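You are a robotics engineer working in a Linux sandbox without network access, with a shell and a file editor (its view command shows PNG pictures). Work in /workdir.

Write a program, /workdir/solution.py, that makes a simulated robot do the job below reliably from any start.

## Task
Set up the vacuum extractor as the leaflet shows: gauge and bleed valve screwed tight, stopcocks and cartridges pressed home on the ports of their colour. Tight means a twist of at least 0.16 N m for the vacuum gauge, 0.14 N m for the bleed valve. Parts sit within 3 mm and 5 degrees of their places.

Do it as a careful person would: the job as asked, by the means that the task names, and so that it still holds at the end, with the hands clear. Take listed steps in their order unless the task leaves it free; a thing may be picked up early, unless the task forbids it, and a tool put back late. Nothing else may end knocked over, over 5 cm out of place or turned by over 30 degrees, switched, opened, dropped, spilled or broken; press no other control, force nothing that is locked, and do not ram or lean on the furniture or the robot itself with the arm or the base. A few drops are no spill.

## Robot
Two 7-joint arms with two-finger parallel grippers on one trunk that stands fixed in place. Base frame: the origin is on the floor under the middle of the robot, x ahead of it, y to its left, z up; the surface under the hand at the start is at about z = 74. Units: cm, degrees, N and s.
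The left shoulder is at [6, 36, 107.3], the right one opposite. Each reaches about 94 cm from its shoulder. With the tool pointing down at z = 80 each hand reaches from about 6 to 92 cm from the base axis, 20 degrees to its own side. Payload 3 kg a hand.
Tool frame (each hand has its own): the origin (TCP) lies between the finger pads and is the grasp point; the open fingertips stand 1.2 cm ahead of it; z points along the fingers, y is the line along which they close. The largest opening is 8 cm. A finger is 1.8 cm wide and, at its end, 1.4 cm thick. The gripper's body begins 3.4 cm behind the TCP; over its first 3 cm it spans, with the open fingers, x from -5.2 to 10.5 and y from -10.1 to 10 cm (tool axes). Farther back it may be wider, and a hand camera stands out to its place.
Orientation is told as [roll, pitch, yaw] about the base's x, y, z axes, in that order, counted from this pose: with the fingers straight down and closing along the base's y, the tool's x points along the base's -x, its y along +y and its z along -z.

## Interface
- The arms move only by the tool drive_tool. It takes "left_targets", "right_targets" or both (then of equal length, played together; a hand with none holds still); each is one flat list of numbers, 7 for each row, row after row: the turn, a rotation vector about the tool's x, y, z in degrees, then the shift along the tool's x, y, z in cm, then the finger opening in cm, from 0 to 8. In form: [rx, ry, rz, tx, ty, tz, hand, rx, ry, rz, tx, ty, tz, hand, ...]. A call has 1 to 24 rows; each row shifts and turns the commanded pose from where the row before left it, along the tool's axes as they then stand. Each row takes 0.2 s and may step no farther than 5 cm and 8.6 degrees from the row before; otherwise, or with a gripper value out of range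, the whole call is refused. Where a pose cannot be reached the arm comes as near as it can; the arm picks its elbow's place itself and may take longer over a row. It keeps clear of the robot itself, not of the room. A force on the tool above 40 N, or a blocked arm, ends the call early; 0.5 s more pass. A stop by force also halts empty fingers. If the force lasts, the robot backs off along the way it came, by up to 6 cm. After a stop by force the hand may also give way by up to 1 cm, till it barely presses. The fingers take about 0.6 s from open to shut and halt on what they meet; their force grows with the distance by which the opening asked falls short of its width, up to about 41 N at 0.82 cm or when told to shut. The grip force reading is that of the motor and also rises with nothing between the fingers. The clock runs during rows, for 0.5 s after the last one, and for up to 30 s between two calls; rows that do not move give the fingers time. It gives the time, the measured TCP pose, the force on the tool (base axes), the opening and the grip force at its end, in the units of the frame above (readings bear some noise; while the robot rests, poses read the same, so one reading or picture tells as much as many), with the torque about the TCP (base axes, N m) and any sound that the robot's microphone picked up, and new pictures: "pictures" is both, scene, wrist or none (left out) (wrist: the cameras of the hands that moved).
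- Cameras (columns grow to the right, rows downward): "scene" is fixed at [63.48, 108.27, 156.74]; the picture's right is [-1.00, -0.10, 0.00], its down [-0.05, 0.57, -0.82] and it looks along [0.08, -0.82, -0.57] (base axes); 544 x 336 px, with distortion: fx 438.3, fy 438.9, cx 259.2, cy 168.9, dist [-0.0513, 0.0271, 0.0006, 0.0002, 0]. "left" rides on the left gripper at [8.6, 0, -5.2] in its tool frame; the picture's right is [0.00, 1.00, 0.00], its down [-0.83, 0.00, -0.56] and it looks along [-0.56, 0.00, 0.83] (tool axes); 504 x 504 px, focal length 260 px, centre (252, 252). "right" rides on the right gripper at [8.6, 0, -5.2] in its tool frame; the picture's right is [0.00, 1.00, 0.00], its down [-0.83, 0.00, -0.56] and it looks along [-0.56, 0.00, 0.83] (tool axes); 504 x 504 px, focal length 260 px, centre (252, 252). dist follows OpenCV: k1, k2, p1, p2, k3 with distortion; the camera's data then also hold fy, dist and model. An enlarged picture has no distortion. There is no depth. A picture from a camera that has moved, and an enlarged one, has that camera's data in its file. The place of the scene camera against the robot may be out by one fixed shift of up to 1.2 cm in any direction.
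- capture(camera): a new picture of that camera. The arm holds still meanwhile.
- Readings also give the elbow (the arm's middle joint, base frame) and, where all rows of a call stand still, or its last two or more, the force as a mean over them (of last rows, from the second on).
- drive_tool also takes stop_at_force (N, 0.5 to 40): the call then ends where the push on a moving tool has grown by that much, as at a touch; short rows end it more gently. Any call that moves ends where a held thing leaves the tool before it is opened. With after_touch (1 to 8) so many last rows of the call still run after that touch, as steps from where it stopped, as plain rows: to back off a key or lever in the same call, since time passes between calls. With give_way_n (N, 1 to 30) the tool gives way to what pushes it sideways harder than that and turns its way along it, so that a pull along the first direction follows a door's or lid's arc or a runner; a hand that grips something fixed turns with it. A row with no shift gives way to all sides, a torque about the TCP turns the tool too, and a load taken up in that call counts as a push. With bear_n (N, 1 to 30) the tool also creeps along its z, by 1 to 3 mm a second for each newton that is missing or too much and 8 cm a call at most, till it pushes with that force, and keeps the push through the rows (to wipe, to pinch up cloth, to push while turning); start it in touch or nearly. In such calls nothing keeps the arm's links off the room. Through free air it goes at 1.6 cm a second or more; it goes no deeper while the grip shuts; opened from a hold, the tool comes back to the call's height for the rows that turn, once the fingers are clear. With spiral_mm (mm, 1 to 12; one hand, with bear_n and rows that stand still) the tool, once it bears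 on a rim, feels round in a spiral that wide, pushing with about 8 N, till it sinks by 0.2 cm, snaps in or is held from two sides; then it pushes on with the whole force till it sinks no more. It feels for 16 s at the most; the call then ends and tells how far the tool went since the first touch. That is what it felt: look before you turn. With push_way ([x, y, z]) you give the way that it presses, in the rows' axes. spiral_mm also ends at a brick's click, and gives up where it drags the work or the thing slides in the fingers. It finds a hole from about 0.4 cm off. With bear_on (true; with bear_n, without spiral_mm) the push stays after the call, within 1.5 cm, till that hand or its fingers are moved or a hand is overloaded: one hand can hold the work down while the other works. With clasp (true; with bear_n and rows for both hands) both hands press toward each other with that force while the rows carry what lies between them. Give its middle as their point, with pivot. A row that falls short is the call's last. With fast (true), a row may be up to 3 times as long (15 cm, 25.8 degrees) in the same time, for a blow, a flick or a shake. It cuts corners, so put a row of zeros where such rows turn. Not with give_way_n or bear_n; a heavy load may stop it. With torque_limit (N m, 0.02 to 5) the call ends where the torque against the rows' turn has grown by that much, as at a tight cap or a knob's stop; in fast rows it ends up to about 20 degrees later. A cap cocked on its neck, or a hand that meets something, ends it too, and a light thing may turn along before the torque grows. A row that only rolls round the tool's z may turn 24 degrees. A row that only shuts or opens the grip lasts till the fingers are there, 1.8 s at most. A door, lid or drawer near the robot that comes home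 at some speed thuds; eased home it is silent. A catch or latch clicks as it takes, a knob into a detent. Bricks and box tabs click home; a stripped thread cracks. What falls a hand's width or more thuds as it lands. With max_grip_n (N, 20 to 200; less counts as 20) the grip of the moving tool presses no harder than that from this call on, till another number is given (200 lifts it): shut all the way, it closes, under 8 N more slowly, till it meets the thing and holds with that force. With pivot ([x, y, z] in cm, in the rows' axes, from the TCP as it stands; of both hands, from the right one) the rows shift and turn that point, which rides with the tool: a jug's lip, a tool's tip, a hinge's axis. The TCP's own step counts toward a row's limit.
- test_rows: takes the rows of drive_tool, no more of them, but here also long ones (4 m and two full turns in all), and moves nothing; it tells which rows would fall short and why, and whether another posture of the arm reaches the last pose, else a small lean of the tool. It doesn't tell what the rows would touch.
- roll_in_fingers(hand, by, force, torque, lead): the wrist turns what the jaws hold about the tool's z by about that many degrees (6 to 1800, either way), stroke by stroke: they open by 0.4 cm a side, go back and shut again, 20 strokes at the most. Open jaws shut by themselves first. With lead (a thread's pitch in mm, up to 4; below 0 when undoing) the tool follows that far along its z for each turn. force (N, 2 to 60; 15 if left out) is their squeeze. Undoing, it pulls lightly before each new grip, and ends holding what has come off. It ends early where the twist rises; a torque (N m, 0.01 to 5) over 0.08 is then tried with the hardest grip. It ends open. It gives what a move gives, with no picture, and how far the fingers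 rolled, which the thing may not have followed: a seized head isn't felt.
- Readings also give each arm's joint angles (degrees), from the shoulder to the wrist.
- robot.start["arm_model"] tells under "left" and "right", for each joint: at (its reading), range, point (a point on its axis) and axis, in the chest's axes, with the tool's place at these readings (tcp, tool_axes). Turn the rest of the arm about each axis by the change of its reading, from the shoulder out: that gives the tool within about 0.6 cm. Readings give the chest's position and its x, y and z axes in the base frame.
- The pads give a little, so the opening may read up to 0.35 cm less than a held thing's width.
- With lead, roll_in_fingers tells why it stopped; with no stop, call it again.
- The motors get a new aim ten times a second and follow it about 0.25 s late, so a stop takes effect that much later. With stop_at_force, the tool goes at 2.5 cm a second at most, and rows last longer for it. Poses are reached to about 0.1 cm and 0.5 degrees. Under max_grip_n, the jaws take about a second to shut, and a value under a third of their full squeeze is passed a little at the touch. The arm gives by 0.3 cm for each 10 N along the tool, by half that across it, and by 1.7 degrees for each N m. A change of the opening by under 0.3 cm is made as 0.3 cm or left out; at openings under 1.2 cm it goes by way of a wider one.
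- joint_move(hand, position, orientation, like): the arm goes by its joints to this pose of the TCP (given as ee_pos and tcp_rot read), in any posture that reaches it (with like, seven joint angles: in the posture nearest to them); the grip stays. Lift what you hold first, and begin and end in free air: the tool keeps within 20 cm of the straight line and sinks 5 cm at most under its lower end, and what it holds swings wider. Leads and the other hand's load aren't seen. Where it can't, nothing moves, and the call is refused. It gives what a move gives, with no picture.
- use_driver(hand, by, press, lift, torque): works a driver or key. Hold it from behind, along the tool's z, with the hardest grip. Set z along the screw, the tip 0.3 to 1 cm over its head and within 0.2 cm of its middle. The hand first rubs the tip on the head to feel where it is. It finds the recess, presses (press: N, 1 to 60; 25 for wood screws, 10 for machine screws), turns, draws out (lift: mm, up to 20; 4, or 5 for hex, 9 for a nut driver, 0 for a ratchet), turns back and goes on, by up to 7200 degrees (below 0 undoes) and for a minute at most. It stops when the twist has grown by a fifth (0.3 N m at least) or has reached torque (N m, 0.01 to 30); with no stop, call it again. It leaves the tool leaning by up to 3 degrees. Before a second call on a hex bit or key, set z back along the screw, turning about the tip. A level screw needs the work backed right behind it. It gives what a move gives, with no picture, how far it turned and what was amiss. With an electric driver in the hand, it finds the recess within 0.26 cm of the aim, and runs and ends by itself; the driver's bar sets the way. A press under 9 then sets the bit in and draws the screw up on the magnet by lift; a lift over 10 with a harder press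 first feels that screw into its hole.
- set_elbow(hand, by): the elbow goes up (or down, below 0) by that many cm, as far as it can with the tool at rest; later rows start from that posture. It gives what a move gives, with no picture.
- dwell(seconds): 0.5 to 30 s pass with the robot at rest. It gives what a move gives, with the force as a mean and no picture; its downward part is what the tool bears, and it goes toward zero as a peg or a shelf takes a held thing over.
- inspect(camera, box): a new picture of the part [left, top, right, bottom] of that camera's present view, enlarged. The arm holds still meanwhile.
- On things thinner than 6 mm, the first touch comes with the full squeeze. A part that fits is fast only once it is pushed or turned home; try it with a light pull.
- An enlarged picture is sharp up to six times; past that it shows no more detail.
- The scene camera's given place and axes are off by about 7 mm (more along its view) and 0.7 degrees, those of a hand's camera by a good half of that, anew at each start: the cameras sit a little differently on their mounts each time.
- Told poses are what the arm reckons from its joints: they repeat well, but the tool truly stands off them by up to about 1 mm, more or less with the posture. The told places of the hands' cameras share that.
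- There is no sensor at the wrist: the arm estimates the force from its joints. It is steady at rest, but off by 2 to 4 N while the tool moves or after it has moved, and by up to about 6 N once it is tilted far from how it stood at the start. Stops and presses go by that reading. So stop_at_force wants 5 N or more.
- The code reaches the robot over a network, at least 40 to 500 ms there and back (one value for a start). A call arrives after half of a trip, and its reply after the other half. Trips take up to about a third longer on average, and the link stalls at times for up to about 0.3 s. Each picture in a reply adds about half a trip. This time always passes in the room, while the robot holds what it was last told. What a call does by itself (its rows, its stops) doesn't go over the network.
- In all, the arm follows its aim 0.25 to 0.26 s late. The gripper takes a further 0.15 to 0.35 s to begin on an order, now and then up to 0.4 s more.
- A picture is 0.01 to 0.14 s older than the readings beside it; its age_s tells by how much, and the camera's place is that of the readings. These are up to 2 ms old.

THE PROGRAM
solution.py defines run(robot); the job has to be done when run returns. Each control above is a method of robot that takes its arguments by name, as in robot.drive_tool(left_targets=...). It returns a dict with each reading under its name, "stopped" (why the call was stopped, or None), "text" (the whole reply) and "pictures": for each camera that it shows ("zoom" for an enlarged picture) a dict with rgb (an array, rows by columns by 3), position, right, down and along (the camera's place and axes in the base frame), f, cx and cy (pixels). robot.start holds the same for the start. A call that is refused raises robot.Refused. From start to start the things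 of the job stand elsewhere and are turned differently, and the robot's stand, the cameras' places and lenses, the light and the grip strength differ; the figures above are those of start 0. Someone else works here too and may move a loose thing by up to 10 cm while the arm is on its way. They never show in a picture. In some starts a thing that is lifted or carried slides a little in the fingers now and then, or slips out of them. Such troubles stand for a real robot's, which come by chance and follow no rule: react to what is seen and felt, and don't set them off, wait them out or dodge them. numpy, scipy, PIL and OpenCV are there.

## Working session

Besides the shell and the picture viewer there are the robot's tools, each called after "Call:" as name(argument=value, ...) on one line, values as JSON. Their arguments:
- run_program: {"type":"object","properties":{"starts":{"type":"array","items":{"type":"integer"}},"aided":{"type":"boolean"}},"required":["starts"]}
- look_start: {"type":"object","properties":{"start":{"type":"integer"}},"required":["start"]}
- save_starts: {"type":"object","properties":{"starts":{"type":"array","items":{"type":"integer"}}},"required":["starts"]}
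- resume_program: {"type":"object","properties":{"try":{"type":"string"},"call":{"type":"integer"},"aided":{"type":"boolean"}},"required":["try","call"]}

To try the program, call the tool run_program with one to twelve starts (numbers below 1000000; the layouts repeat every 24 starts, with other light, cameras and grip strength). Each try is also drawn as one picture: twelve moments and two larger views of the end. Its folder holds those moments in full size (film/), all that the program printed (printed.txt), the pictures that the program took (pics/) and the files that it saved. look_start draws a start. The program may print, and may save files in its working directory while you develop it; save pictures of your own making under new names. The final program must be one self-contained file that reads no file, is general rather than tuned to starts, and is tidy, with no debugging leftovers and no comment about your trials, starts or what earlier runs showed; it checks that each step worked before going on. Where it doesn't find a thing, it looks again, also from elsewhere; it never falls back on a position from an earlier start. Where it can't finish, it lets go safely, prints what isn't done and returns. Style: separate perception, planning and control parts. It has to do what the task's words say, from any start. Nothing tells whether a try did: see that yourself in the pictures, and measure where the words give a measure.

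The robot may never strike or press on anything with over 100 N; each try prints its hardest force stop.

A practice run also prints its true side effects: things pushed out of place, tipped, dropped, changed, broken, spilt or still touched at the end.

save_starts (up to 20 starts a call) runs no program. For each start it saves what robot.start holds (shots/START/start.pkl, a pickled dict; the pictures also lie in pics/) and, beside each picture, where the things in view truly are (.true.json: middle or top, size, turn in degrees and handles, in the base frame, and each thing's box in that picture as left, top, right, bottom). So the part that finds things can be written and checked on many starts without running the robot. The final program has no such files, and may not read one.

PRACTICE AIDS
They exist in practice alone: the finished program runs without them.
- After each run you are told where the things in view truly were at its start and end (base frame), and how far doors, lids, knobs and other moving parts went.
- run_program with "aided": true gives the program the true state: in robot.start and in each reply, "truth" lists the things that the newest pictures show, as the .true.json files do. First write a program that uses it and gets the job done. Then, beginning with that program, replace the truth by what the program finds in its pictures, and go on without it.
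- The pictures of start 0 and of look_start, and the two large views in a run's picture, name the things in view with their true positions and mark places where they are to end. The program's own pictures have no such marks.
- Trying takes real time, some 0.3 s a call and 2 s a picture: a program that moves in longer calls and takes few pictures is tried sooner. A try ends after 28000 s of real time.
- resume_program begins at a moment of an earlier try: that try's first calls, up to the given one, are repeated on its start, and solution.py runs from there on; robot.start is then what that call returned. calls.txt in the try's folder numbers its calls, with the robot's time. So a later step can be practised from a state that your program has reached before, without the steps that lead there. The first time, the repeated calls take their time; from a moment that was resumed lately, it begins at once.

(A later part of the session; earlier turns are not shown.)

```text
truly, at the end (base frame, cm): extractor tank middle [67.8, 5.9, 79.8], turned -71.0 degrees; collection rack middle [67.9, 5.9, 80.0], turned -71.0 degrees; collection tube middle [67.0, 8.7, 80.2], turned 64.0 degrees; collection tube middle [68.9, 3.2, 80.2], turned 64.0 degrees; collection tube middle [62.4, 12.7, 80.2], turned 94.0 degrees; collection tube middle [70.0, -0.2, 80.2], turned -20.0 degrees; extractor lid middle [67.8, 5.9, 85.9], turned -71.0 degrees; vacuum gauge middle [64.3, 15.7, 89.4], turned -70.0 degrees; bleed valve middle [71.2, -3.9, 89.3], turned -72.0 degrees; red stopcock middle [65.2, 12.0, 88.7], turned -71.0 degrees; yellow stopcock middle [66.5, 8.4, 88.7], turned -72.0 degrees; green stopcock middle [68.3, 3.1, 88.7], turned -70.0 degrees; blue stopcock middle [69.6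, -0.5, 88.7], turned -71.0 degrees; red extraction cartridge middle [65.6, 12.1, 93.2], turned -61.0 degrees; yellow extraction cartridge middle [66.8, 8.5, 93.3], turned -70.0 degrees; green extraction cartridge middle [68.7, 3.2, 93.3], turned -142.0 degrees
 snap
    inserted (0.06 0.02 0.26 | yaw 0.09 tilt 0.11) lean 0 yaw 79 o 1.45
  [111] measure_seated yellow cartridge 0.90 (66.77 8.58 89.57 | yaw -71.13 tilt 0.20) change [0.01 0.01 0.03] rot [-0.02 -0.21  0.  ]
== green cartridge call 351 t 937 real 1208 cpu 79
  [112] locate cartridge holder 0.83 (82.33 -21.85 74.01 | yaw -91.05 tilt 0.03) change [-0.06 -0.02  0.01] rot [-0.02 -0.02  0.03]
  [113] measure green cartridge 0.91 (82.47 -15.12 74.53 | yaw -91.05 tilt 0.06) change [0.02 0.02 0.  ] rot [-0.02  0.02 -0.  ]
  [114] locate tank 0.76 (68.16 6.17 73.99 | yaw -70.75 tilt 0.00) change [0.03 0.06 0.01] rot [ 0.01 -0.    0.08]
  [115] measure_held green cartridge 0.82 (68.57 3.33 92.42 | yaw -140.79 tilt 0.78) change [-0.03  0.02  0.03] rot [-0.3  -0.43 -0.48]
  [116] measure_seat lid 0.87 (67.73 5.94 83.30 | yaw -70.94 tilt 0.02) change [ 0.    0.01 -0.  ] rot [-0.    0.01  0.11]
    drive {'stop_at_force': 12}  call 365 t 964.5 [68.65, 3.24, 96.09] [-0.3, 10.5, 108.6] F [-0.7, -0.1, -1.9] Tz -0.04 o 1.45 42.1 stopped in row 5 (right hand): the force on the tool changed by as much as was asked; the commanded pose now l snap
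    inserted (-0.01 0.00 0.31 | yaw -0.29 tilt 0.22) lean 11 yaw 109 o 1.45
  [117] measure_seated green cartridge 0.89 (68.73 3.28 89.60 | yaw -140.94 tilt 0.76) change [-0.06  0.06  0.06] rot [-0.59  0.45 -0.  ]
== blue cartridge call 368 t 968 real 1250 cpu 83
  [118] locate cartridge holder 0.80 (82.35 -21.92 74.01 | yaw -91.01 tilt 0.02) change [0.07 0.02 0.01] rot [0.03 0.01 0.04]
  [119] measure blue cartridge 0.93 (82.29 -24.17 74.52 | yaw -91.01 tilt 0.04) change [ 0.   -0.02 -0.01] rot [-0.02  0.02  0.  ]
  [120] locate tank 0.74 (68.24 6.09 74.03 | yaw -70.78 tilt 0.02) change [0.09 0.05 0.04] rot [-0.02  0.   -0.02]
  [121] measure_held blue cartridge 0.93 (69.96 -0.17 92.39 | yaw -71.24 tilt 0.50) change [-0.01 -0.03  0.01] rot [-0.37 -0.28  0.02]
  [122] measure_seat lid 0.86 (67.81 5.87 83.33 | yaw -70.90 tilt 0.04) change [-0.01  0.01 -0.01] rot [0.   0.01 0.07]
    drive {'stop_at_force': 12}  call 382 t 995.9 [69.94, -0.39, 95.69] [-0.5, 0.5, 79.2] F [0.0, -0.6, 0.6] Tz 0.02 o 1.45 41.9 stopped in row 5 (right hand): the force on the tool changed by as much as was asked; the commanded pose now l snap
    inserted (0.03 0.04 -0.04 | yaw -0.14 tilt 0.23) lean 1 yaw 79 o 1.45
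  [123] measure_seated blue cartridge 0.91 (69.98 -0.35 89.55 | yaw -70.90 tilt 0.09) change [-0.01  0.01 -0.03] rot [ 0.1   0.02 -0.  ]
DONE

start 32: the program ran to its end; ended at 1039 s after 347 calls; force stops 0; side effects: vm cartridge yellow is still touched; picture: runs/020_start32/film.png
truly, at the start (base frame, cm): extractor tank middle [76.8, 2.2, 79.8], turned -73.0 degrees; collection rack middle [60.1, 36.4, 79.0], turned -99.0 degrees; collection tube middle [84.9, 41.5, 79.3], turned -98.0 degrees; collection tube middle [84.3, 37.0, 79.3], turned -98.0 degrees; collection tube middle [83.7, 32.6, 79.3], turned -98.0 degrees; collection tube middle [83.1, 28.1, 79.3], turned -98.0 degrees; extractor lid middle [63.0, -28.0, 76.6], turned -98.0 degrees; vacuum gauge middle [70.7, 35.8, 76.5], turned -65.0 degrees; bleed valve middle [73.2, 30.3, 76.4], turned -65.0 degrees; red stopcock middle [73.8, -27.4, 76.3], turned -85.0 degrees; yellow stopcock middle [72.9, -18.5, 76.3], turned -85.0 degrees; green stopcock middle [74.2, -31.9, 76.3], turned -85.0 degrees; blue stopcock middle [73.4, -22.9, 76.3], turned -85.0 degrees; red extraction cartridge middle [82.2, -20.0, 78.2], turned -69.0 degrees; yellow extraction cartridge middle [85.3, -28.5, 78.2], turned -69.0 degrees; green extraction cartridge middle [80.6, -15.8, 78.2], turned -69.0 degrees
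truly, at the end (base frame, cm): extractor tank middle [68.9, 2.1, 79.8], turned -90.0 degrees; collection rack middle [68.9, 2.0, 80.0], turned -90.0 degrees; collection tube middle [68.9, 4.8, 80.2], turned -100.0 degrees; collection tube middle [68.9, -0.7, 80.2], turned -90.0 degrees; collection tube middle [68.9, 8.6, 80.2], turned -80.0 degrees; collection tube middle [68.9, -4.5, 80.2], turned -80.0 degrees; extractor lid middle [68.8, 2.2, 87.1], turned -89.0 degrees; vacuum gauge middle [68.6, 12.2, 91.6], turned -87.0 degrees; bleed valve middle [68.9, -8.5, 89.4], turned -67.0 degrees; red stopcock middle [68.3, 8.5, 90.6], turned -89.0 degrees; yellow stopcock middle [68.4, 4.7, 90.2], turned -87.0 degrees; green stopcock middle [68.4, -0.9, 89.6], turned -90.0 degrees; blue stopcock middle [68.5, -4.6, 89.2], turned -89.0 degrees; red extraction cartridge middle [68.7, 8.2, 95.2], turned -30.0 degrees; yellow extraction cartridge middle [62.9, -13.0, 106.5], turned -169.0 degrees; green extraction cartridge middle [80.6, -15.8, 78.2], turned -69.0 degrees
15 74.00 | yaw -90.22 tilt 0.00) change [0. 0. 0.] rot [0. 0. 0.]
  [102] search 0.40 (68.97 1.81 74.10 | yaw -90.00 tilt 0.03) next 0.24
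  [103] search 0.48 (68.99 2.16 74.01 | yaw -90.01 tilt 0.08) next 0.32
the tank has been moved
  [104] locate tank 0.29 (68.99 2.16 74.00 | yaw -90.01 tilt 0.00) change [0. 0. 0.] rot [0. 0. 0.]
  [105] search 0.41 (68.96 1.90 74.14 | yaw -89.96 tilt 0.05) next 0.24
  [106] search 0.50 (69.00 2.16 73.97 | yaw -90.05 tilt 0.08) next 0.34
the tank has been moved
  [107] locate tank 0.31 (69.00 2.16 74.00 | yaw -90.05 tilt 0.00) change [0. 0. 0.] rot [0. 0. 0.]
  [108] search 0.41 (69.02 1.95 74.25 | yaw -90.97 tilt 0.09) next 0.24
  [109] search 0.50 (69.02 2.17 74.02 | yaw -90.15 tilt 0.08) next 0.33
the tank has been moved
  [110] locate tank 0.25 (69.02 2.17 74.00 | yaw -90.15 tilt 0.00) change [0. 0. 0.] rot [ 0.  0. -0.]
  [111] search 0.38 (68.97 1.81 74.14 | yaw -90.11 tilt 0.05) next 0.23
  [112] search 0.50 (69.02 2.19 73.98 | yaw -89.93 tilt 0.09) next 0.35
the tank has been moved
  [113] locate tank 0.27 (69.02 2.19 74.00 | yaw -89.93 tilt 0.00) change [0. 0. 0.] rot [ 0.  0. -0.]
  [114] search 0.41 (68.98 1.94 74.08 | yaw -90.10 tilt 0.06) next 0.24
  [115] search 0.49 (69.02 2.17 74.02 | yaw -90.15 tilt 0.07) next 0.31
the tank has been moved
  [116] locate tank 0.28 (69.02 2.17 74.00 | yaw -90.15 tilt 0.00) change [0. 0. 0.] rot [ 0.  0. -0.]
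  [117] search 0.39 (68.94 1.81 74.20 | yaw -89.89 tilt 0.06) next 0.22
  [118] search 0.49 (69.01 2.15 74.00 | yaw -90.06 tilt 0.08) next 0.32
the tank has been moved
y", line 1412, in run
    for name, step in J.steps: step()
                               ~~~~^^
  File "solution.py", line 1313, in fit_cartridges
    self.fit_by_colour("cartridge", CARTRIDGE_FOOT)
    ~~~~~~~~~~~~~~~~~~^^^^^^^^^^^^^^^^^^^^^^^^^^^^^
  File "solution.py", line 1307, in fit_by_colour
    self.install(part, self.the("lid"), frame(self.ports[part.colour], 0, height))
    ~~~~~~~~~~~~^^^^^^^^^^^^^^^^^^^^^^^^^^^^^^^^^^^^^^^^^^^^^^^^^^^^^^^^^^^^^^^^^^
  File "solution.py", line 1387, in _in
    return _inst(self, part, *a)
  File "solution.py", line 1265, in install
    raise Trouble(f"the {part} could not be fitted")
<run_path>.Trouble: the yellow cartridge could not be fitted

end call 345 t 1029.4 [52.13, 42.07, 109.97] [-0.1, 0.2, -30.1] F [-0.1, 0.4, -1.9] Tz -0.01 o 3.92 0.0  
end call 346 t 1029.4 [62.95, -12.95, 108.96] [0.3, 15.0, 49.5] F [0.8, 0.1, -0.5] Tz -0.04 o 1.46 40.1  snap

start 35: the program ran to its end; ended at 877 s after 368 calls; force stops 0; side effects: none; picture: runs/020_start35/film.png
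truly, at the start (base frame, cm): extractor tank middle [79.6, 5.1, 79.8], turned -71.0 degrees; collection rack middle [60.0, 37.0, 79.0], turned -88.0 degrees; collection tube middle [78.4, 43.1, 79.3], turned -79.0 degrees; collection tube middle [79.2, 38.6, 79.3], turned -79.0 degrees; collection tube middle [80.1, 34.2, 79.3], turned -79.0 degrees; collection tube middle [80.9, 29.8, 79.3], turned -79.0 degrees; extractor lid middle [61.1, -12.7, 76.6], turned -78.0 degrees; vacuum gauge middle [69.4, 30.1, 76.5], turned -101.0 degrees; bleed valve middle [68.2, 24.2, 76.4], turned -101.0 degrees; red stopcock middle [70.9, -25.0, 76.3], turned -95.0 degrees; yellow stopcock middle [71.7, -16.0, 76.3], turned -95.0 degrees; green stopcock middle [70.5, -29.5, 76.3], turned -95.0 degrees; blue stopcock middle [71.3, -20.5, 76.3], turned -95.0 degrees; red extraction cartridge middle [84.6, -17.0, 78.2], turned -102.0 degrees; yellow extraction cartridge middle [82.7, -25.8, 78.2], turned -102.0 degrees; green extraction cartridge middle [85.6, -12.6, 78.2], turned -102.0 degrees
truly, at the end (base frame, cm): extractor tank middle [68.9, 2.8, 79.8], turned -80.0 degrees; collection rack middle [68.8, 2.8, 80.0], turned -80.0 degrees; collection tube middle [68.2, 5.6, 80.2], turned -61.0 degrees; collection tube middle [69.2, 0.0, 80.2], turned -60.0 degrees; collection tube middle [67.6, 9.3, 80.2], turned -51.0 degrees; collection tube middle [70.0, -3.7, 80.2], turned -50.0 degrees; extractor lid middle [68.8, 2.7, 85.9], turned -80.0 degrees; vacuum gauge middle [67.0, 13.0, 89.4], turned -80.0 degrees; bleed valve middle [70.6, -7.5, 89.3], turned -99.0 degrees; red stopcock middle [67.3, 9.2, 88.7], turned -79.0 degrees; yellow stopcock middle [68.0,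 5.4, 88.7], turned -80.0 degrees; green stopcock middle [68.9, -0.1, 88.7], turned -80.0 degrees; blue stopcock middle [69.6, -3.8, 88.7], turned -80.0 degrees; red extraction cartridge middle [67.7, 9.2, 93.2], turned -80.0 degrees; yellow extraction cartridge middle [68.3, 5.5, 93.3], turned -90.0 degrees; green extraction cartridge middle [69.3, 0.0, 93.3], turned -179.0 degrees
.04) change [-0.03  0.01 -0.03] rot [-0.01 -0.   -0.1 ]
  [111] measure_held blue cartridge 0.46 (69.41 -4.49 91.39 | yaw 170.45 tilt 8.22) change [ 0.54  0.03 -0.51] rot [ 0.25  7.5  -0.65]
  [112] measure_seat lid 0.82 (68.70 2.69 83.31 | yaw -80.00 tilt 0.02) change [ 0.02 -0.01 -0.  ] rot [0.   0.   0.08]
    drive {'stop_at_force': 12}  call 355 t 848.7 [69.39, -4.67, 95.73] [-0.3, -0.7, 58.8] F [2.3, 0.8, 2.5] Tz -0.1 o 1.47 28.2 stopped in row 5 (right hand): the force on the tool changed by as much as was asked; the commanded pose now l 
    inserted (-0.03 -0.02 0.05 | yaw 0.25 tilt 0.03) lean 1 yaw 59 o 1.47
    drive {'stop_at_force': 20}  call 356 t 851.5 [69.43, -4.62, 95.73] [-0.3, -0.7, 58.8] F [2.6, 0.7, -1.2] Tz -0.17 o 1.47 28.0 stopped in row 10 (right hand): the force on the tool changed by as much as was asked; the commanded pose now  
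    drive {'stop_at_force': 30}  call 357 t 855.4 [69.41, -4.57, 95.38] [-0.3, -1.0, 58.9] F [1.4, 0.6, 2.6] Tz -0.08 o 1.47 27.8 stopped in row 16 (right hand): the force on the tool changed by as much as was asked; the commanded pose now  
the blue cartridge did not snap home
!! recover call 357 t 855.4 [69.41, -4.57, 95.38] [-0.3, -1.0, 58.9] F [1.4, 0.6, 2.6] Tz -0.08 o 1.47 27.8 stopped in row 16 (right hand): the force on the tool changed by as much as was asked; the commanded pose now  
== recover blue cartridge call 357 t 855 real 1189 cpu 88
  [113] locate tank 0.69 (68.70 2.72 74.01 | yaw -80.06 tilt 0.03) change [-0.02  0.05 -0.02] rot [-0.02 -0.   -0.06]
  [114] measure_held blue cartridge 0.81 (69.40 -4.45 93.40 | yaw 170.03 tilt 2.57) change [ 0.62  0.02 -1.01] rot [ 0.01 -2.57 -0.09]
  [115] measure_seat lid 0.83 (68.74 2.72 83.28 | yaw -80.01 tilt 0.00) change [-0.   -0.   -0.01] rot [0.   0.   0.05]
    drive {'stop_at_force': 12}  call 363 t 864.7 [69.92, -3.89, 94.85] [0.0, 1.8, 58.5] F [3.3, 1.7, -1.9] Tz -0.15 o 1.47 27.7 stopped in row 5 (right hand): the force on the tool changed by as much as was asked; the commanded pose now l 
    inserted (-0.02 -0.07 0.19 | yaw 0.05 tilt 0.29) lean 2 yaw 58 o 1.47
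    drive {'stop_at_force': 20}  call 364 t 868.2 [69.92, -3.9, 94.52] [-0.1, 1.5, 58.5] F [2.7, 0.5, 0.1] Tz -0.04 o 1.47 28.2 stopped in row 14 (right hand): the force on the tool changed by as much as was asked; the commanded pose now  snap
  [116] measure_seated blue cartridge 0.89 (69.88 -3.75 89.53 | yaw 169.99 tilt 0.66) change [ 0.02 -0.03 -0.01] rot [-0.65  0.16 -0.  ]
DONE

start 36: the program ran to its end; ended at 962 s after 353 calls; force stops 0; side effects: none; picture: runs/020_start36/film.png
truly, at the start (base frame, cm): extractor tank middle [77.8, 9.3, 79.8], turned -98.0 degrees; collection rack middle [63.8, 29.7, 79.0], turned -95.0 degrees; collection tube middle [88.4, 40.0, 79.3], turned -103.0 degrees; collection tube middle [87.3, 35.6, 79.3], turned -103.0 degrees; collection tube middle [86.3, 31.3, 79.3], turned -103.0 degrees; collection tube middle [85.3, 26.9, 79.3], turned -103.0 degrees; extractor lid middle [59.4, -23.8, 76.6], turned -96.0 degrees; vacuum gauge middle [76.8, 36.1, 76.5], turned -91.0 degrees; bleed valve middle [76.7, 30.1, 76.4], turned -91.0 degrees; red stopcock middle [69.2, -24.3, 76.3], turned -94.0 degrees; yellow stopcock middle [69.9, -15.3, 76.3], turned -94.0 degrees; green stopcock middle [68.9, -28.8, 76.3], turned -94.0 degrees; blue stopcock middle [69.6, -19.8, 76.3], turned -94.0 degrees; red extraction cartridge middle [81.1, -17.1, 78.2], turned -70.0 degrees; yellow extraction cartridge middle [84.1, -25.5, 78.2], turned -70.0 degrees; green extraction cartridge middle [79.6, -12.8, 78.2], turned -70.0 degrees
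truly, at the end (base frame, cm): extractor tank middle [67.9, 3.0, 79.8], turned -90.0 degrees; collection rack middle [68.0, 3.0, 80.0], turned -90.0 degrees; extractor lid middle [67.9, 2.9, 85.9], turned -90.0 degrees; vacuum gauge middle [67.9, 13.3, 89.4], turned -88.0 degrees; bleed valve middle [67.9, -7.5, 89.3], turned -89.0 degrees; red stopcock middle [67.5, 9.5, 88.7], turned -89.0 degrees; yellow stopcock middle [67.5, 5.7, 88.7], turned -90.0 degrees; green stopcock middle [67.5, 0.1, 88.7], turned -89.0 degrees; blue stopcock middle [67.5, -3.7, 88.7], turned -89.0 degrees; red extraction cartridge middle [67.9, 9.6, 93.3], turned -30.0 degrees; yellow extraction cartridge middle [67.9, 5.8, 93.3], turned -90.0 degrees; green extraction cartridge middle [67.9, 0.1, 93.3], turned -100.0 degrees; blue extraction cartridge middle [67.9, -3.7, 93.3], turned -70.0 degrees; gauge block middle [76.7, 33.1, 74.8], turned -90.0 degrees; stopcock block middle [69.7, -22.1, 74.7], turned -94.0 degrees
serted (0.02 -0.01 0.24 | yaw -0.24 tilt 0.09) lean 10 yaw 120 o 1.46
  [101] measure_seated yellow cartridge 0.84 (67.94 5.80 89.55 | yaw -90.18 tilt 0.65) change [-0.03  0.04 -0.02] rot [ 0.06 -0.67 -0.  ]
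== green cartridge call 318 t 887 real 1092 cpu 73
  [102] locate cartridge holder 0.87 (81.85 -19.20 74.01 | yaw -70.30 tilt 0.01) change [ 0.03 -0.02 -0.01] rot [ 0.   -0.01  0.02]
  [103] measure green cartridge 0.89 (79.55 -12.87 74.53 | yaw -70.30 tilt 0.03) change [ 0.01 -0.03  0.  ] rot [-0.02 -0.02 -0.  ]
  [104] locate tank 0.75 (67.98 3.02 74.02 | yaw -90.37 tilt 0.01) change [-0.04  0.03  0.01] rot [-0.01  0.01 -0.18]
  [105] measure_held green cartridge 0.73 (67.97 0.21 92.57 | yaw -100.30 tilt 0.20) change [-0.03 -0.02 -0.02] rot [ 0.02 -0.26  0.01]
  [106] measure_seat lid 0.88 (67.91 3.00 83.33 | yaw -90.36 tilt 0.05) change [ 0.01 -0.01 -0.  ] rot [ 0.    0.01 -0.  ]
    drive {'stop_at_force': 12}  call 332 t 916.7 [67.88, 0.2, 96.01] [-0.4, 0.3, 59.8] F [2.3, 0.5, -4.7] Tz -0.07 o 1.46 33.7 stopped in row 4 (right hand): the force on the tool changed by as much as was asked; the commanded pose now l snap
    inserted (-0.03 -0.01 0.27 | yaw 0.06 tilt 0.09) lean 0 yaw 60 o 1.46
  [107] measure_seated green cartridge 0.86 (67.88 0.16 89.58 | yaw -100.36 tilt 0.97) change [ 0.04 -0.01  0.01] rot [-0.16  0.91  0.  ]
== blue cartridge call 335 t 921 real 1140 cpu 78
  [108] locate cartridge holder 0.79 (81.85 -19.19 74.01 | yaw -70.30 tilt 0.02) change [-0.01  0.01  0.  ] rot [ 0.01  0.   -0.  ]
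  [109] measure blue cartridge 0.88 (82.59 -21.33 74.54 | yaw -70.30 tilt 0.02) change [ 0.01 -0.03  0.01] rot [-0.01 -0.02 -0.  ]
  [110] locate tank 0.72 (67.97 2.94 74.04 | yaw -90.23 tilt 0.02) change [ 0.08 -0.01  0.01] rot [0.01 0.01 0.14]
  [111] measure_held blue cartridge 0.76 (67.86 -3.63 92.46 | yaw -70.29 tilt 0.37) change [-0.03  0.02 -0.01] rot [ 0.2  -0.31 -0.01]
  [112] measure_seat lid 0.83 (67.90 2.94 83.33 | yaw -90.23 tilt 0.06) change [-0.01 -0.   -0.01] rot [ 0.    0.01 -0.01]
    drive {'stop_at_force': 12}  call 349 t 951.4 [67.87, -3.65, 95.95] [0.4, 0.4, 59.4] F [1.6, 1.7, -4.1] Tz -0.19 o 1.46 34.1 stopped in row 5 (right hand): the force on the tool changed by as much as was asked; the commanded pose now l snap
    inserted (-0.05 0.00 0.27 | yaw -0.06 tilt 0.24) lean 1 yaw 59 o 1.46
  [113] measure_seated blue cartridge 0.85 (67.86 -3.65 89.58 | yaw -70.23 tilt 0.55) change [-0.02 -0.    0.  ] rot [0.03 0.5  0.  ]
DONE

start 37: the program ran to its end; ended at 849 s after 364 calls; force stops 0; side effects: none; picture: runs/020_start37/film.png
truly, at the start (base frame, cm): extractor tank middle [76.6, 2.8, 79.8], turned -74.0 degrees; collection rack middle [59.9, 35.3, 79.0], turned -83.0 degrees; collection tube middle [87.0, 32.3, 79.3], turned -120.0 degrees; collection tube middle [84.7, 28.4, 79.3], turned -120.0 degrees; collection tube middle [82.5, 24.5, 79.3], turned -120.0 degrees; collection tube middle [80.2, 20.6, 79.3], turned -120.0 degrees; extractor lid middle [62.3, -13.4, 76.6], turned -91.0 degrees; vacuum gauge middle [71.9, 26.2, 76.5], turned -115.0 degrees; bleed valve middle [69.4, 20.7, 76.4], turned -115.0 degrees; red stopcock middle [70.0, -25.6, 76.3], turned -88.0 degrees; yellow stopcock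 middle [69.8, -16.6, 76.3], turned -88.0 degrees; green stopcock middle [70.2, -30.1, 76.3], turned -88.0 degrees; blue stopcock middle [69.9, -21.1, 76.3], turned -88.0 degrees; red extraction cartridge middle [84.4, -19.1, 78.2], turned -124.0 degrees; yellow extraction cartridge middle [79.4, -26.6, 78.2], turned -124.0 degrees; green extraction cartridge middle [86.9, -15.4, 78.2], turned -124.0 degrees
truly, at the end (base frame, cm): extractor tank middle [58.0, 12.9, 79.8], turned -90.0 degrees; collection rack middle [58.0, 13.0, 80.0], turned -90.0 degrees; collection tube middle [58.0, 15.8, 80.2], turned -80.0 degrees; collection tube middle [58.0, 10.2, 80.2], turned -121.0 degrees; collection tube middle [58.0, 19.6, 80.2], turned -90.0 degrees; collection tube middle [58.1, 6.5, 80.2], turned -102.0 degrees; extractor lid middle [58.0, 12.9, 85.9], turned -90.0 degrees; vacuum gauge middle [58.0, 23.3, 89.4], turned -87.0 degrees; bleed valve middle [58.1, 2.5, 89.3], turned -29.0 degrees; yellow stopcock middle [57.6, 15.7, 88.7], turned -89.0 degrees; green stopcock middle [57.6, 10.1, 88.7], turned -90.0 degrees; blue stopcock middle [57.7, 6.3, 88.7], turned -90.0 degrees; red extraction cartridge middle [58.0, 19.5, 93.3], turned -89.0 degrees; yellow extraction cartridge middle [58.0, 15.7, 93.2], turned -119.0 degrees; green extraction cartridge middle [58.0, 10.1, 93.2], turned 128.0 degrees; blue extraction cartridge middle [58.1, 6.3, 93.3], turned -120.0 degrees
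erted (-0.03 0.02 0.01 | yaw 0.17 tilt 0.23) lean 0 yaw 60 o 1.45
  [102] measure_seated yellow cartridge 0.90 (58.07 15.74 89.54 | yaw -120.07 tilt 0.03) change [-0.03  0.02 -0.  ] rot [ 0.04 -0.1  -0.  ]
== green cartridge call 329 t 787 real 1047 cpu 83
  [103] locate cartridge holder 0.79 (83.12 -20.95 74.01 | yaw -123.82 tilt 0.03) change [-0.05 -0.07 -0.03] rot [-0.01 -0.08  0.03]
  [104] measure green cartridge 0.84 (86.88 -15.37 74.53 | yaw -123.82 tilt 0.08) change [ 0.02  0.02 -0.  ] rot [-0.05 -0.   -0.  ]
  [105] locate tank 0.76 (58.11 12.96 73.99 | yaw -90.01 tilt 0.00) change [-0.01  0.07  0.02] rot [-0.02 -0.02  0.09]
  [106] measure_held green cartridge 0.79 (58.20 9.28 92.23 | yaw 129.87 tilt 8.46) change [ 0.92 -0.01  0.48] rot [0.11 8.32 0.29]
  [107] measure_seat lid 0.84 (58.10 12.95 83.31 | yaw -89.98 tilt 0.06) change [ 0.   -0.01 -0.  ] rot [-0.    0.01 -0.  ]
    drive {'stop_at_force': 12}  call 343 t 812.1 [58.09, 10.27, 95.99] [-0.1, 12.0, 90.4] F [0.1, 1.7, 2.5] Tz 0.06 o 1.45 42.9 stopped in row 5 (right hand): the force on the tool changed by as much as was asked; the commanded pose now l snap
    inserted (-0.02 0.02 0.00 | yaw 0.13 tilt 0.22) lean 12 yaw 90 o 1.45
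  [108] measure_seated green cartridge 0.91 (58.09 10.13 89.54 | yaw 130.02 tilt 0.06) change [ 0.    0.02 -0.02] rot [0.09 0.08 0.  ]
== blue cartridge call 346 t 816 real 1092 cpu 87
  [109] locate cartridge holder 0.83 (83.12 -21.07 74.02 | yaw -123.89 tilt 0.02) change [0.1  0.07 0.01] rot [ 0.01  0.02 -0.07]
  [110] measure blue cartridge 0.91 (81.87 -22.95 74.52 | yaw -123.89 tilt 0.09) change [ 0.    0.01 -0.02] rot [-0.06  0.04  0.  ]
  [111] locate tank 0.75 (58.11 12.91 74.01 | yaw -90.13 tilt 0.05) change [0.05 0.   0.02] rot [ 0.02  0.04 -0.12]
  [112] measure_held blue cartridge 0.87 (58.15 6.49 92.32 | yaw -119.98 tilt 0.28) change [-0.05 -0.02 -0.01] rot [-0.09 -0.22 -0.01]
  [113] measure_seat lid 0.84 (58.10 12.89 83.32 | yaw -90.11 tilt 0.11) change [ 0.   -0.   -0.01] rot [-0.    0.01 -0.  ]
    drive {'stop_at_force': 12}  call 360 t 840.2 [58.07, 6.3, 95.96] [-0.1, 0.3, 59.6] F [-0.3, 1.5, -0.8] Tz -0.03 o 1.45 43.2 stopped in row 5 (right hand): the force on the tool changed by as much as was asked; the commanded pose now l snap
    inserted (-0.02 0.00 0.28 | yaw -0.27 tilt 0.15) lean 0 yaw 60 o 1.45
  [114] measure_seated blue cartridge 0.85 (58.06 6.30 89.55 | yaw -120.11 tilt 0.88) change [-0.01 -0.03 -0.01] rot [-0.43  0.64  0.  ]
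DONE

start 38: the program ran to its end; ended at 713 s after 366 calls; force stops 0; side effects: none; picture: runs/020_start38/film.png
truly, at the start (base frame, cm): extractor tank middle [77.8, 2.6, 79.8], turned -109.0 degrees; collection rack middle [65.5, 31.8, 79.0], turned -100.0 degrees; collection tube middle [86.1, 37.4, 79.3], turned -88.0 degrees; collection tube middle [86.2, 32.9, 79.3], turned -88.0 degrees; collection tube middle [86.4, 28.4, 79.3], turned -88.0 degrees; collection tube middle [86.6, 23.9, 79.3], turned -88.0 degrees; extractor lid middle [58.4, -22.5, 76.6], turned -90.0 degrees; vacuum gauge middle [79.2, 25.7, 76.5], turned -113.0 degrees; bleed valve middle [76.8, 20.2, 76.4], turned -113.0 degrees; red stopcock middle [65.7, -20.7, 76.3], turned -92.0 degrees; yellow stopcock middle [66.0, -11.7, 76.3], turned -92.0 degrees; green stopcock middle [65.6, -25.2, 76.3], turned -92.0 degrees; blue stopcock middle [65.9, -16.2, 76.3], turned -92.0 degrees; red extraction cartridge middle [80.7, -21.7, 78.2], turned -86.0 degrees; yellow extraction cartridge middle [81.4, -30.7, 78.2], turned -86.0 degrees; green extraction cartridge middle [80.4, -17.2, 78.2], turned -86.0 degrees
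truly, at the end (base frame, cm): extractor tank middle [62.9, 5.0, 79.8], turned -110.0 degrees; collection rack middle [62.9, 5.1, 80.0], turned -110.0 degrees; extractor lid middle [63.0, 4.9, 85.9], turned -110.0 degrees; vacuum gauge middle [70.5, 24.4, 75.9], turned -28.0 degrees; bleed valve middle [59.4, -4.8, 89.3], turned -63.0 degrees; yellow stopcock middle [63.6, 7.7, 88.7], turned -110.0 degrees; green stopcock middle [61.7, 2.4, 88.7], turned -110.0 degrees; blue stopcock middle [60.4, -1.1, 88.7], turned -110.0 degrees; red extraction cartridge middle [65.2, 11.2, 93.2], turned -90.0 degrees; yellow extraction cartridge middle [63.9, 7.6, 93.4], turned -89.0 degrees; green extraction cartridge middle [62.0, 2.3, 93.3], turned -89.0 degrees; blue extraction cartridge middle [60.7, -1.3, 93.4], turned -90.0 degrees; stopcock block middle [66.2, -18.4, 74.7], turned -92.0 degrees
ap
    inserted (0.02 0.01 0.36 | yaw -0.16 tilt 0.28) lean 0 yaw 60 o 1.44
  [104] measure_seated yellow cartridge 0.87 (63.91 7.62 89.72 | yaw -90.06 tilt 0.67) change [-0.09  0.04  0.16] rot [-0.07 -0.73 -0.  ]
== green cartridge call 331 t 656 real 966 cpu 73
  [105] locate cartridge holder 0.84 (80.82 -24.01 73.98 | yaw -86.03 tilt 0.00) change [-0.02 -0.05 -0.03] rot [ 0.01 -0.03 -0.04]
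  [106] measure green cartridge 0.91 (80.36 -17.28 74.50 | yaw -86.03 tilt 0.05) change [0.01 0.01 0.01] rot [-0.03  0.04 -0.  ]
  [107] locate tank 0.76 (62.94 5.09 74.04 | yaw -110.06 tilt 0.02) change [-0.03  0.06  0.04] rot [ 0.02 -0.02  0.05]
  [108] measure_held green cartridge 0.87 (62.09 2.35 92.49 | yaw -90.26 tilt 0.45) change [-0.01  0.05  0.  ] rot [ 0.22 -0.23  0.03]
  [109] measure_seat lid 0.88 (62.97 4.93 83.33 | yaw -110.02 tilt 0.07) change [-0.01 -0.01 -0.01] rot [-0.    0.02 -0.01]
    drive {'stop_at_force': 12}  call 345 t 678.0 [62.04, 2.38, 96.07] [0.1, 0.1, 60.4] F [0.4, 1.4, -2.9] Tz 0.05 o 1.44 43.0 stopped in row 4 (right hand): the force on the tool changed by as much as was asked; the commanded pose now l snap
    inserted (-0.06 0.02 0.31 | yaw 0.27 tilt 0.08) lean 0 yaw 60 o 1.44
  [110] measure_seated green cartridge 0.87 (62.01 2.30 89.56 | yaw -90.02 tilt 0.68) change [-0.01 -0.   -0.02] rot [ 0.24  0.57 -0.  ]
== blue cartridge call 348 t 682 real 1008 cpu 77
  [111] locate cartridge holder 0.84 (80.85 -24.01 74.01 | yaw -85.97 tilt 0.02) change [0.   0.03 0.04] rot [0.   0.03 0.06]
  [112] measure blue cartridge 0.90 (81.01 -26.28 74.52 | yaw -85.97 tilt 0.08) change [ 0.03 -0.   -0.01] rot [-0.04  0.04  0.  ]
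  [113] locate tank 0.65 (62.95 5.06 74.04 | yaw -110.13 tilt 0.04) change [ 0.01  0.02 -0.01] rot [ 0.01  0.02 -0.07]
  [114] measure_held blue cartridge 0.85 (60.77 -1.14 92.37 | yaw -90.15 tilt 0.41) change [-0.    0.03 -0.01] rot [-0.29 -0.28 -0.02]
  [115] measure_seat lid 0.84 (62.98 4.89 83.32 | yaw -110.13 tilt 0.09) change [ 0.02 -0.   -0.01] rot [-0.01  0.01 -0.04]
    drive {'stop_at_force': 12}  call 362 t 704.5 [60.71, -1.31, 96.19] [-0.3, 0.3, 60.1] F [0.2, 1.9, -3.1] Tz -0.02 o 1.44 42.7 stopped in row 4 (right hand): the force on the tool changed by as much as was asked; the commanded pose now l snap
    inserted (-0.01 0.02 0.39 | yaw -0.11 tilt 0.06) lean 0 yaw 60 o 1.44
  [116] measure_seated blue cartridge 0.89 (60.71 -1.27 89.68 | yaw -90.13 tilt 0.71) change [-0.04  0.02  0.12] rot [0.14 0.61 0.  ]
DONE

start 40: the program ran to its end; ended at 838 s after 356 calls; force stops 0; side effects: none; picture: runs/020_start40/film.png
truly, at the start (base frame, cm): extractor tank middle [73.2, 9.9, 79.8], turned -88.0 degrees; collection rack middle [58.8, 34.0, 79.0], turned -93.0 degrees; collection tube middle [83.3, 33.8, 79.3], turned -88.0 degrees; collection tube middle [83.4, 29.3, 79.3], turned -88.0 degrees; collection tube middle [83.6, 24.8, 79.3], turned -88.0 degrees; collection tube middle [83.8, 20.3, 79.3], turned -88.0 degrees; extractor lid middle [62.2, -28.8, 76.6], turned -76.0 degrees; vacuum gauge middle [70.7, 36.1, 76.5], turned -107.0 degrees; bleed valve middle [69.0, 30.4, 76.4], turned -107.0 degrees; red stopcock middle [73.2, -18.2, 76.3], turned -100.0 degrees; yellow stopcock middle [74.9, -9.3, 76.3], turned -100.0 degrees; green stopcock middle [72.4, -22.6, 76.3], turned -100.0 degrees; blue stopcock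 middle [74.0, -13.8, 76.3], turned -100.0 degrees; red extraction cartridge middle [86.3, -20.2, 78.2], turned -57.0 degrees; yellow extraction cartridge middle [91.2, -27.7, 78.2], turned -57.0 degrees; green extraction cartridge middle [83.8, -16.4, 78.2], turned -57.0 degrees
truly, at the end (base frame, cm): extractor tank middle [63.9, 6.0, 79.8], turned -110.0 degrees; collection rack middle [63.8, 6.1, 80.0], turned -110.0 degrees; collection tube middle [61.5, 0.0, 80.2], turned 33.0 degrees; extractor lid middle [63.9, 5.9, 85.9], turned -110.0 degrees; vacuum gauge middle [67.4, 15.7, 89.4], turned -110.0 degrees; bleed valve middle [60.4, -3.8, 89.3], turned -110.0 degrees; red stopcock middle [65.8, 12.3, 88.7], turned -110.0 degrees; yellow stopcock middle [64.5, 8.7, 88.7], turned -110.0 degrees; green stopcock middle [62.6, 3.4, 88.7], turned -109.0 degrees; blue stopcock middle [61.3, -0.1, 88.7], turned -110.0 degrees; red extraction cartridge middle [66.1, 12.1, 93.2], turned -60.0 degrees; yellow extraction cartridge middle [64.9, 8.6, 93.2], turned 20.0 degrees; green extraction cartridge middle [63.0, 3.3, 93.3], turned 170.0 degrees; blue extraction cartridge middle [61.7, -0.3, 93.3], turned -131.0 degrees; gauge block middle [69.9, 33.3, 74.8], turned -107.0 degrees

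    inserted (0.01 -0.02 -0.01 | yaw 0.16 tilt 0.06) lean 30 yaw 59 o 1.44
  [102] measure_seated yellow cartridge 0.78 (64.82 8.61 89.53 | yaw 19.55 tilt 0.12) change [0.02 0.04 0.01] rot [0.09 0.03 0.  ]
== green cartridge call 321 t 771 real 1015 cpu 75
  [103] locate cartridge holder 0.76 (87.57 -22.08 73.99 | yaw -56.45 tilt 0.04) change [0.01 0.02 0.  ] rot [-0.02  0.01  0.12]
  [104] measure green cartridge 0.78 (83.84 -16.44 74.51 | yaw -56.45 tilt 0.06) change [-0.01  0.01  0.  ] rot [-0.02  0.01 -0.  ]
  [105] locate tank 0.73 (63.86 5.90 74.00 | yaw -110.40 tilt 0.03) change [ 0.04 -0.    0.05] rot [ 0.02 -0.02  0.08]
  [106] measure_held green cartridge 0.70 (62.84 3.36 92.41 | yaw 169.49 tilt 0.23) change [-0.04  0.08  0.07] rot [ 0.   -0.05 -0.  ]
  [107] measure_seat lid 0.83 (63.82 5.92 83.31 | yaw -110.38 tilt 0.03) change [ 0.01 -0.01 -0.  ] rot [ 0.    0.01 -0.  ]
    drive {'stop_at_force': 12}  call 335 t 798.9 [62.85, 3.29, 96.05] [0.0, 10.0, 59.3] F [2.1, 1.9, -4.5] Tz 0.05 o 1.48 32.0 stopped in row 4 (right hand): the force on the tool changed by as much as was asked; the commanded pose now l snap
    inserted (0.02 -0.05 0.20 | yaw -0.06 tilt 0.09) lean 10 yaw 59 o 1.48
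  [108] measure_seated green cartridge 0.80 (62.85 3.32 89.55 | yaw 169.62 tilt 0.77) change [-0.01 -0.03 -0.01] rot [-0.7 -0.3  0. ]
== blue cartridge call 338 t 803 real 1062 cpu 79
  [109] locate cartridge holder 0.76 (87.54 -22.10 74.02 | yaw -56.44 tilt 0.00) change [-0.   -0.04  0.04] rot [ 0.04 -0.01  0.  ]
  [110] measure blue cartridge 0.71 (88.81 -23.97 74.54 | yaw -56.44 tilt 0.04) change [ 0.01  0.03 -0.  ] rot [-0.01  0.04  0.  ]
  [111] locate tank 0.75 (63.83 5.91 74.00 | yaw -109.96 tilt 0.05) change [ 0.01 -0.03 -0.  ] rot [-0.08  0.02  0.44]
  [112] measure_held blue cartridge 0.74 (61.56 -0.31 92.52 | yaw -130.20 tilt 0.37) change [ 0.01 -0.01  0.03] rot [-0.06  0.01 -0.32]
  [113] measure_seat lid 0.75 (63.80 5.91 83.31 | yaw -109.95 tilt 0.06) change [-0. -0.  0.] rot [ 0.01 -0.   -0.01]
    drive {'stop_at_force': 12}  call 352 t 828.6 [61.63, -0.24, 96.04] [-0.2, 29.7, 79.8] F [1.1, 1.1, -2.0] Tz 0.24 o 1.44 32.0 stopped in row 5 (right hand): the force on the tool changed by as much as was asked; the commanded pose now l snap
    inserted (-0.07 -0.00 0.32 | yaw 0.00 tilt 0.10) lean 30 yaw 80 o 1.44
  [114] measure_seated blue cartridge 0.76 (61.67 -0.28 89.60 | yaw -129.95 tilt 0.42) change [-0.09  0.08  0.05] rot [-0.25  0.26 -0.  ]
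DONE

start 41: the program ran to its end; ended at 850 s after 365 calls; force stops 0; side effects: vm cartridge yellow is still touched; picture: runs/020_start41/film.png
truly, at the start (base frame, cm): extractor tank middle [74.7, 5.7, 79.8], turned -109.0 degrees; collection rack middle [61.8, 34.6, 79.0], turned -97.0 degrees; collection tube middle [82.2, 38.5, 79.3], turned -103.0 degrees; collection tube middle [81.2, 34.1, 79.3], turned -103.0 degrees; collection tube middle [80.2, 29.7, 79.3], turned -103.0 degrees; collection tube middle [79.2, 25.3, 79.3], turned -103.0 degrees; extractor lid middle [60.3, -26.3, 76.6], turned -88.0 degrees; vacuum gauge middle [71.9, 28.6, 76.5], turned -95.0 degrees; bleed valve middle [71.4, 22.6, 76.4], turned -95.0 degrees; red stopcock middle [73.7, -20.8, 76.3], turned -94.0 degrees; yellow stopcock middle [74.2, -11.8, 76.3], turned -94.0 degrees; green stopcock middle [73.4, -25.3, 76.3], turned -94.0 degrees; blue stopcock middle [74.0, -16.3, 76.3], turned -94.0 degrees; red extraction cartridge middle [82.0, -22.1, 78.2], turned -86.0 degrees; yellow extraction cartridge middle [82.7, -31.1, 78.2], turned -86.0 degrees; green extraction cartridge middle [81.6, -17.6, 78.2], turned -86.0 degrees
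truly, at the end (base frame, cm): extractor tank middle [64.0, 5.1, 79.8], turned -110.0 degrees; collection rack middle [64.0, 5.1, 80.0], turned -110.0 degrees; collection tube middle [64.9, 7.8, 80.2], turned -110.0 degrees; collection tube middle [63.1, 2.5, 80.2], turned -111.0 degrees; collection tube middle [66.1, 11.2, 80.2], turned -100.0 degrees; collection tube middle [61.7, -1.1, 80.2], turned -100.0 degrees; extractor lid middle [64.0, 5.0, 85.9], turned -110.0 degrees; vacuum gauge middle [67.6, 14.8, 89.4], turned -108.0 degrees; bleed valve middle [60.5, -4.8, 89.3], turned -69.0 degrees; red stopcock middle [65.9, 11.3, 88.7], turned -110.0 degrees; green stopcock middle [62.7, 2.5, 88.7], turned -111.0 degrees; red extraction cartridge middle [66.3, 11.2, 93.3], turned -40.0 degrees; yellow extraction cartridge middle [65.0, 7.7, 90.6], turned -87.0 degrees; green extraction cartridge middle [81.6, -17.6, 78.2], turned -86.0 degrees; blue extraction cartridge middle [82.3, -26.6, 78.2], turned -86.0 degrees; gauge block middle [71.6, 25.6, 74.8], turned -96.0 degrees
 much as was asked; the commanded pose now  
the yellow cartridge did not snap home
!! recover call 355 t 833.7 [65.21, 7.88, 92.61] [-0.5, -22.7, 60.8] F [2.1, 1.9, 2.4] Tz 0.16 o 1.45 36.9 stopped in row 17 (right hand): the force on the tool changed by as much as was asked; the commanded pose now  
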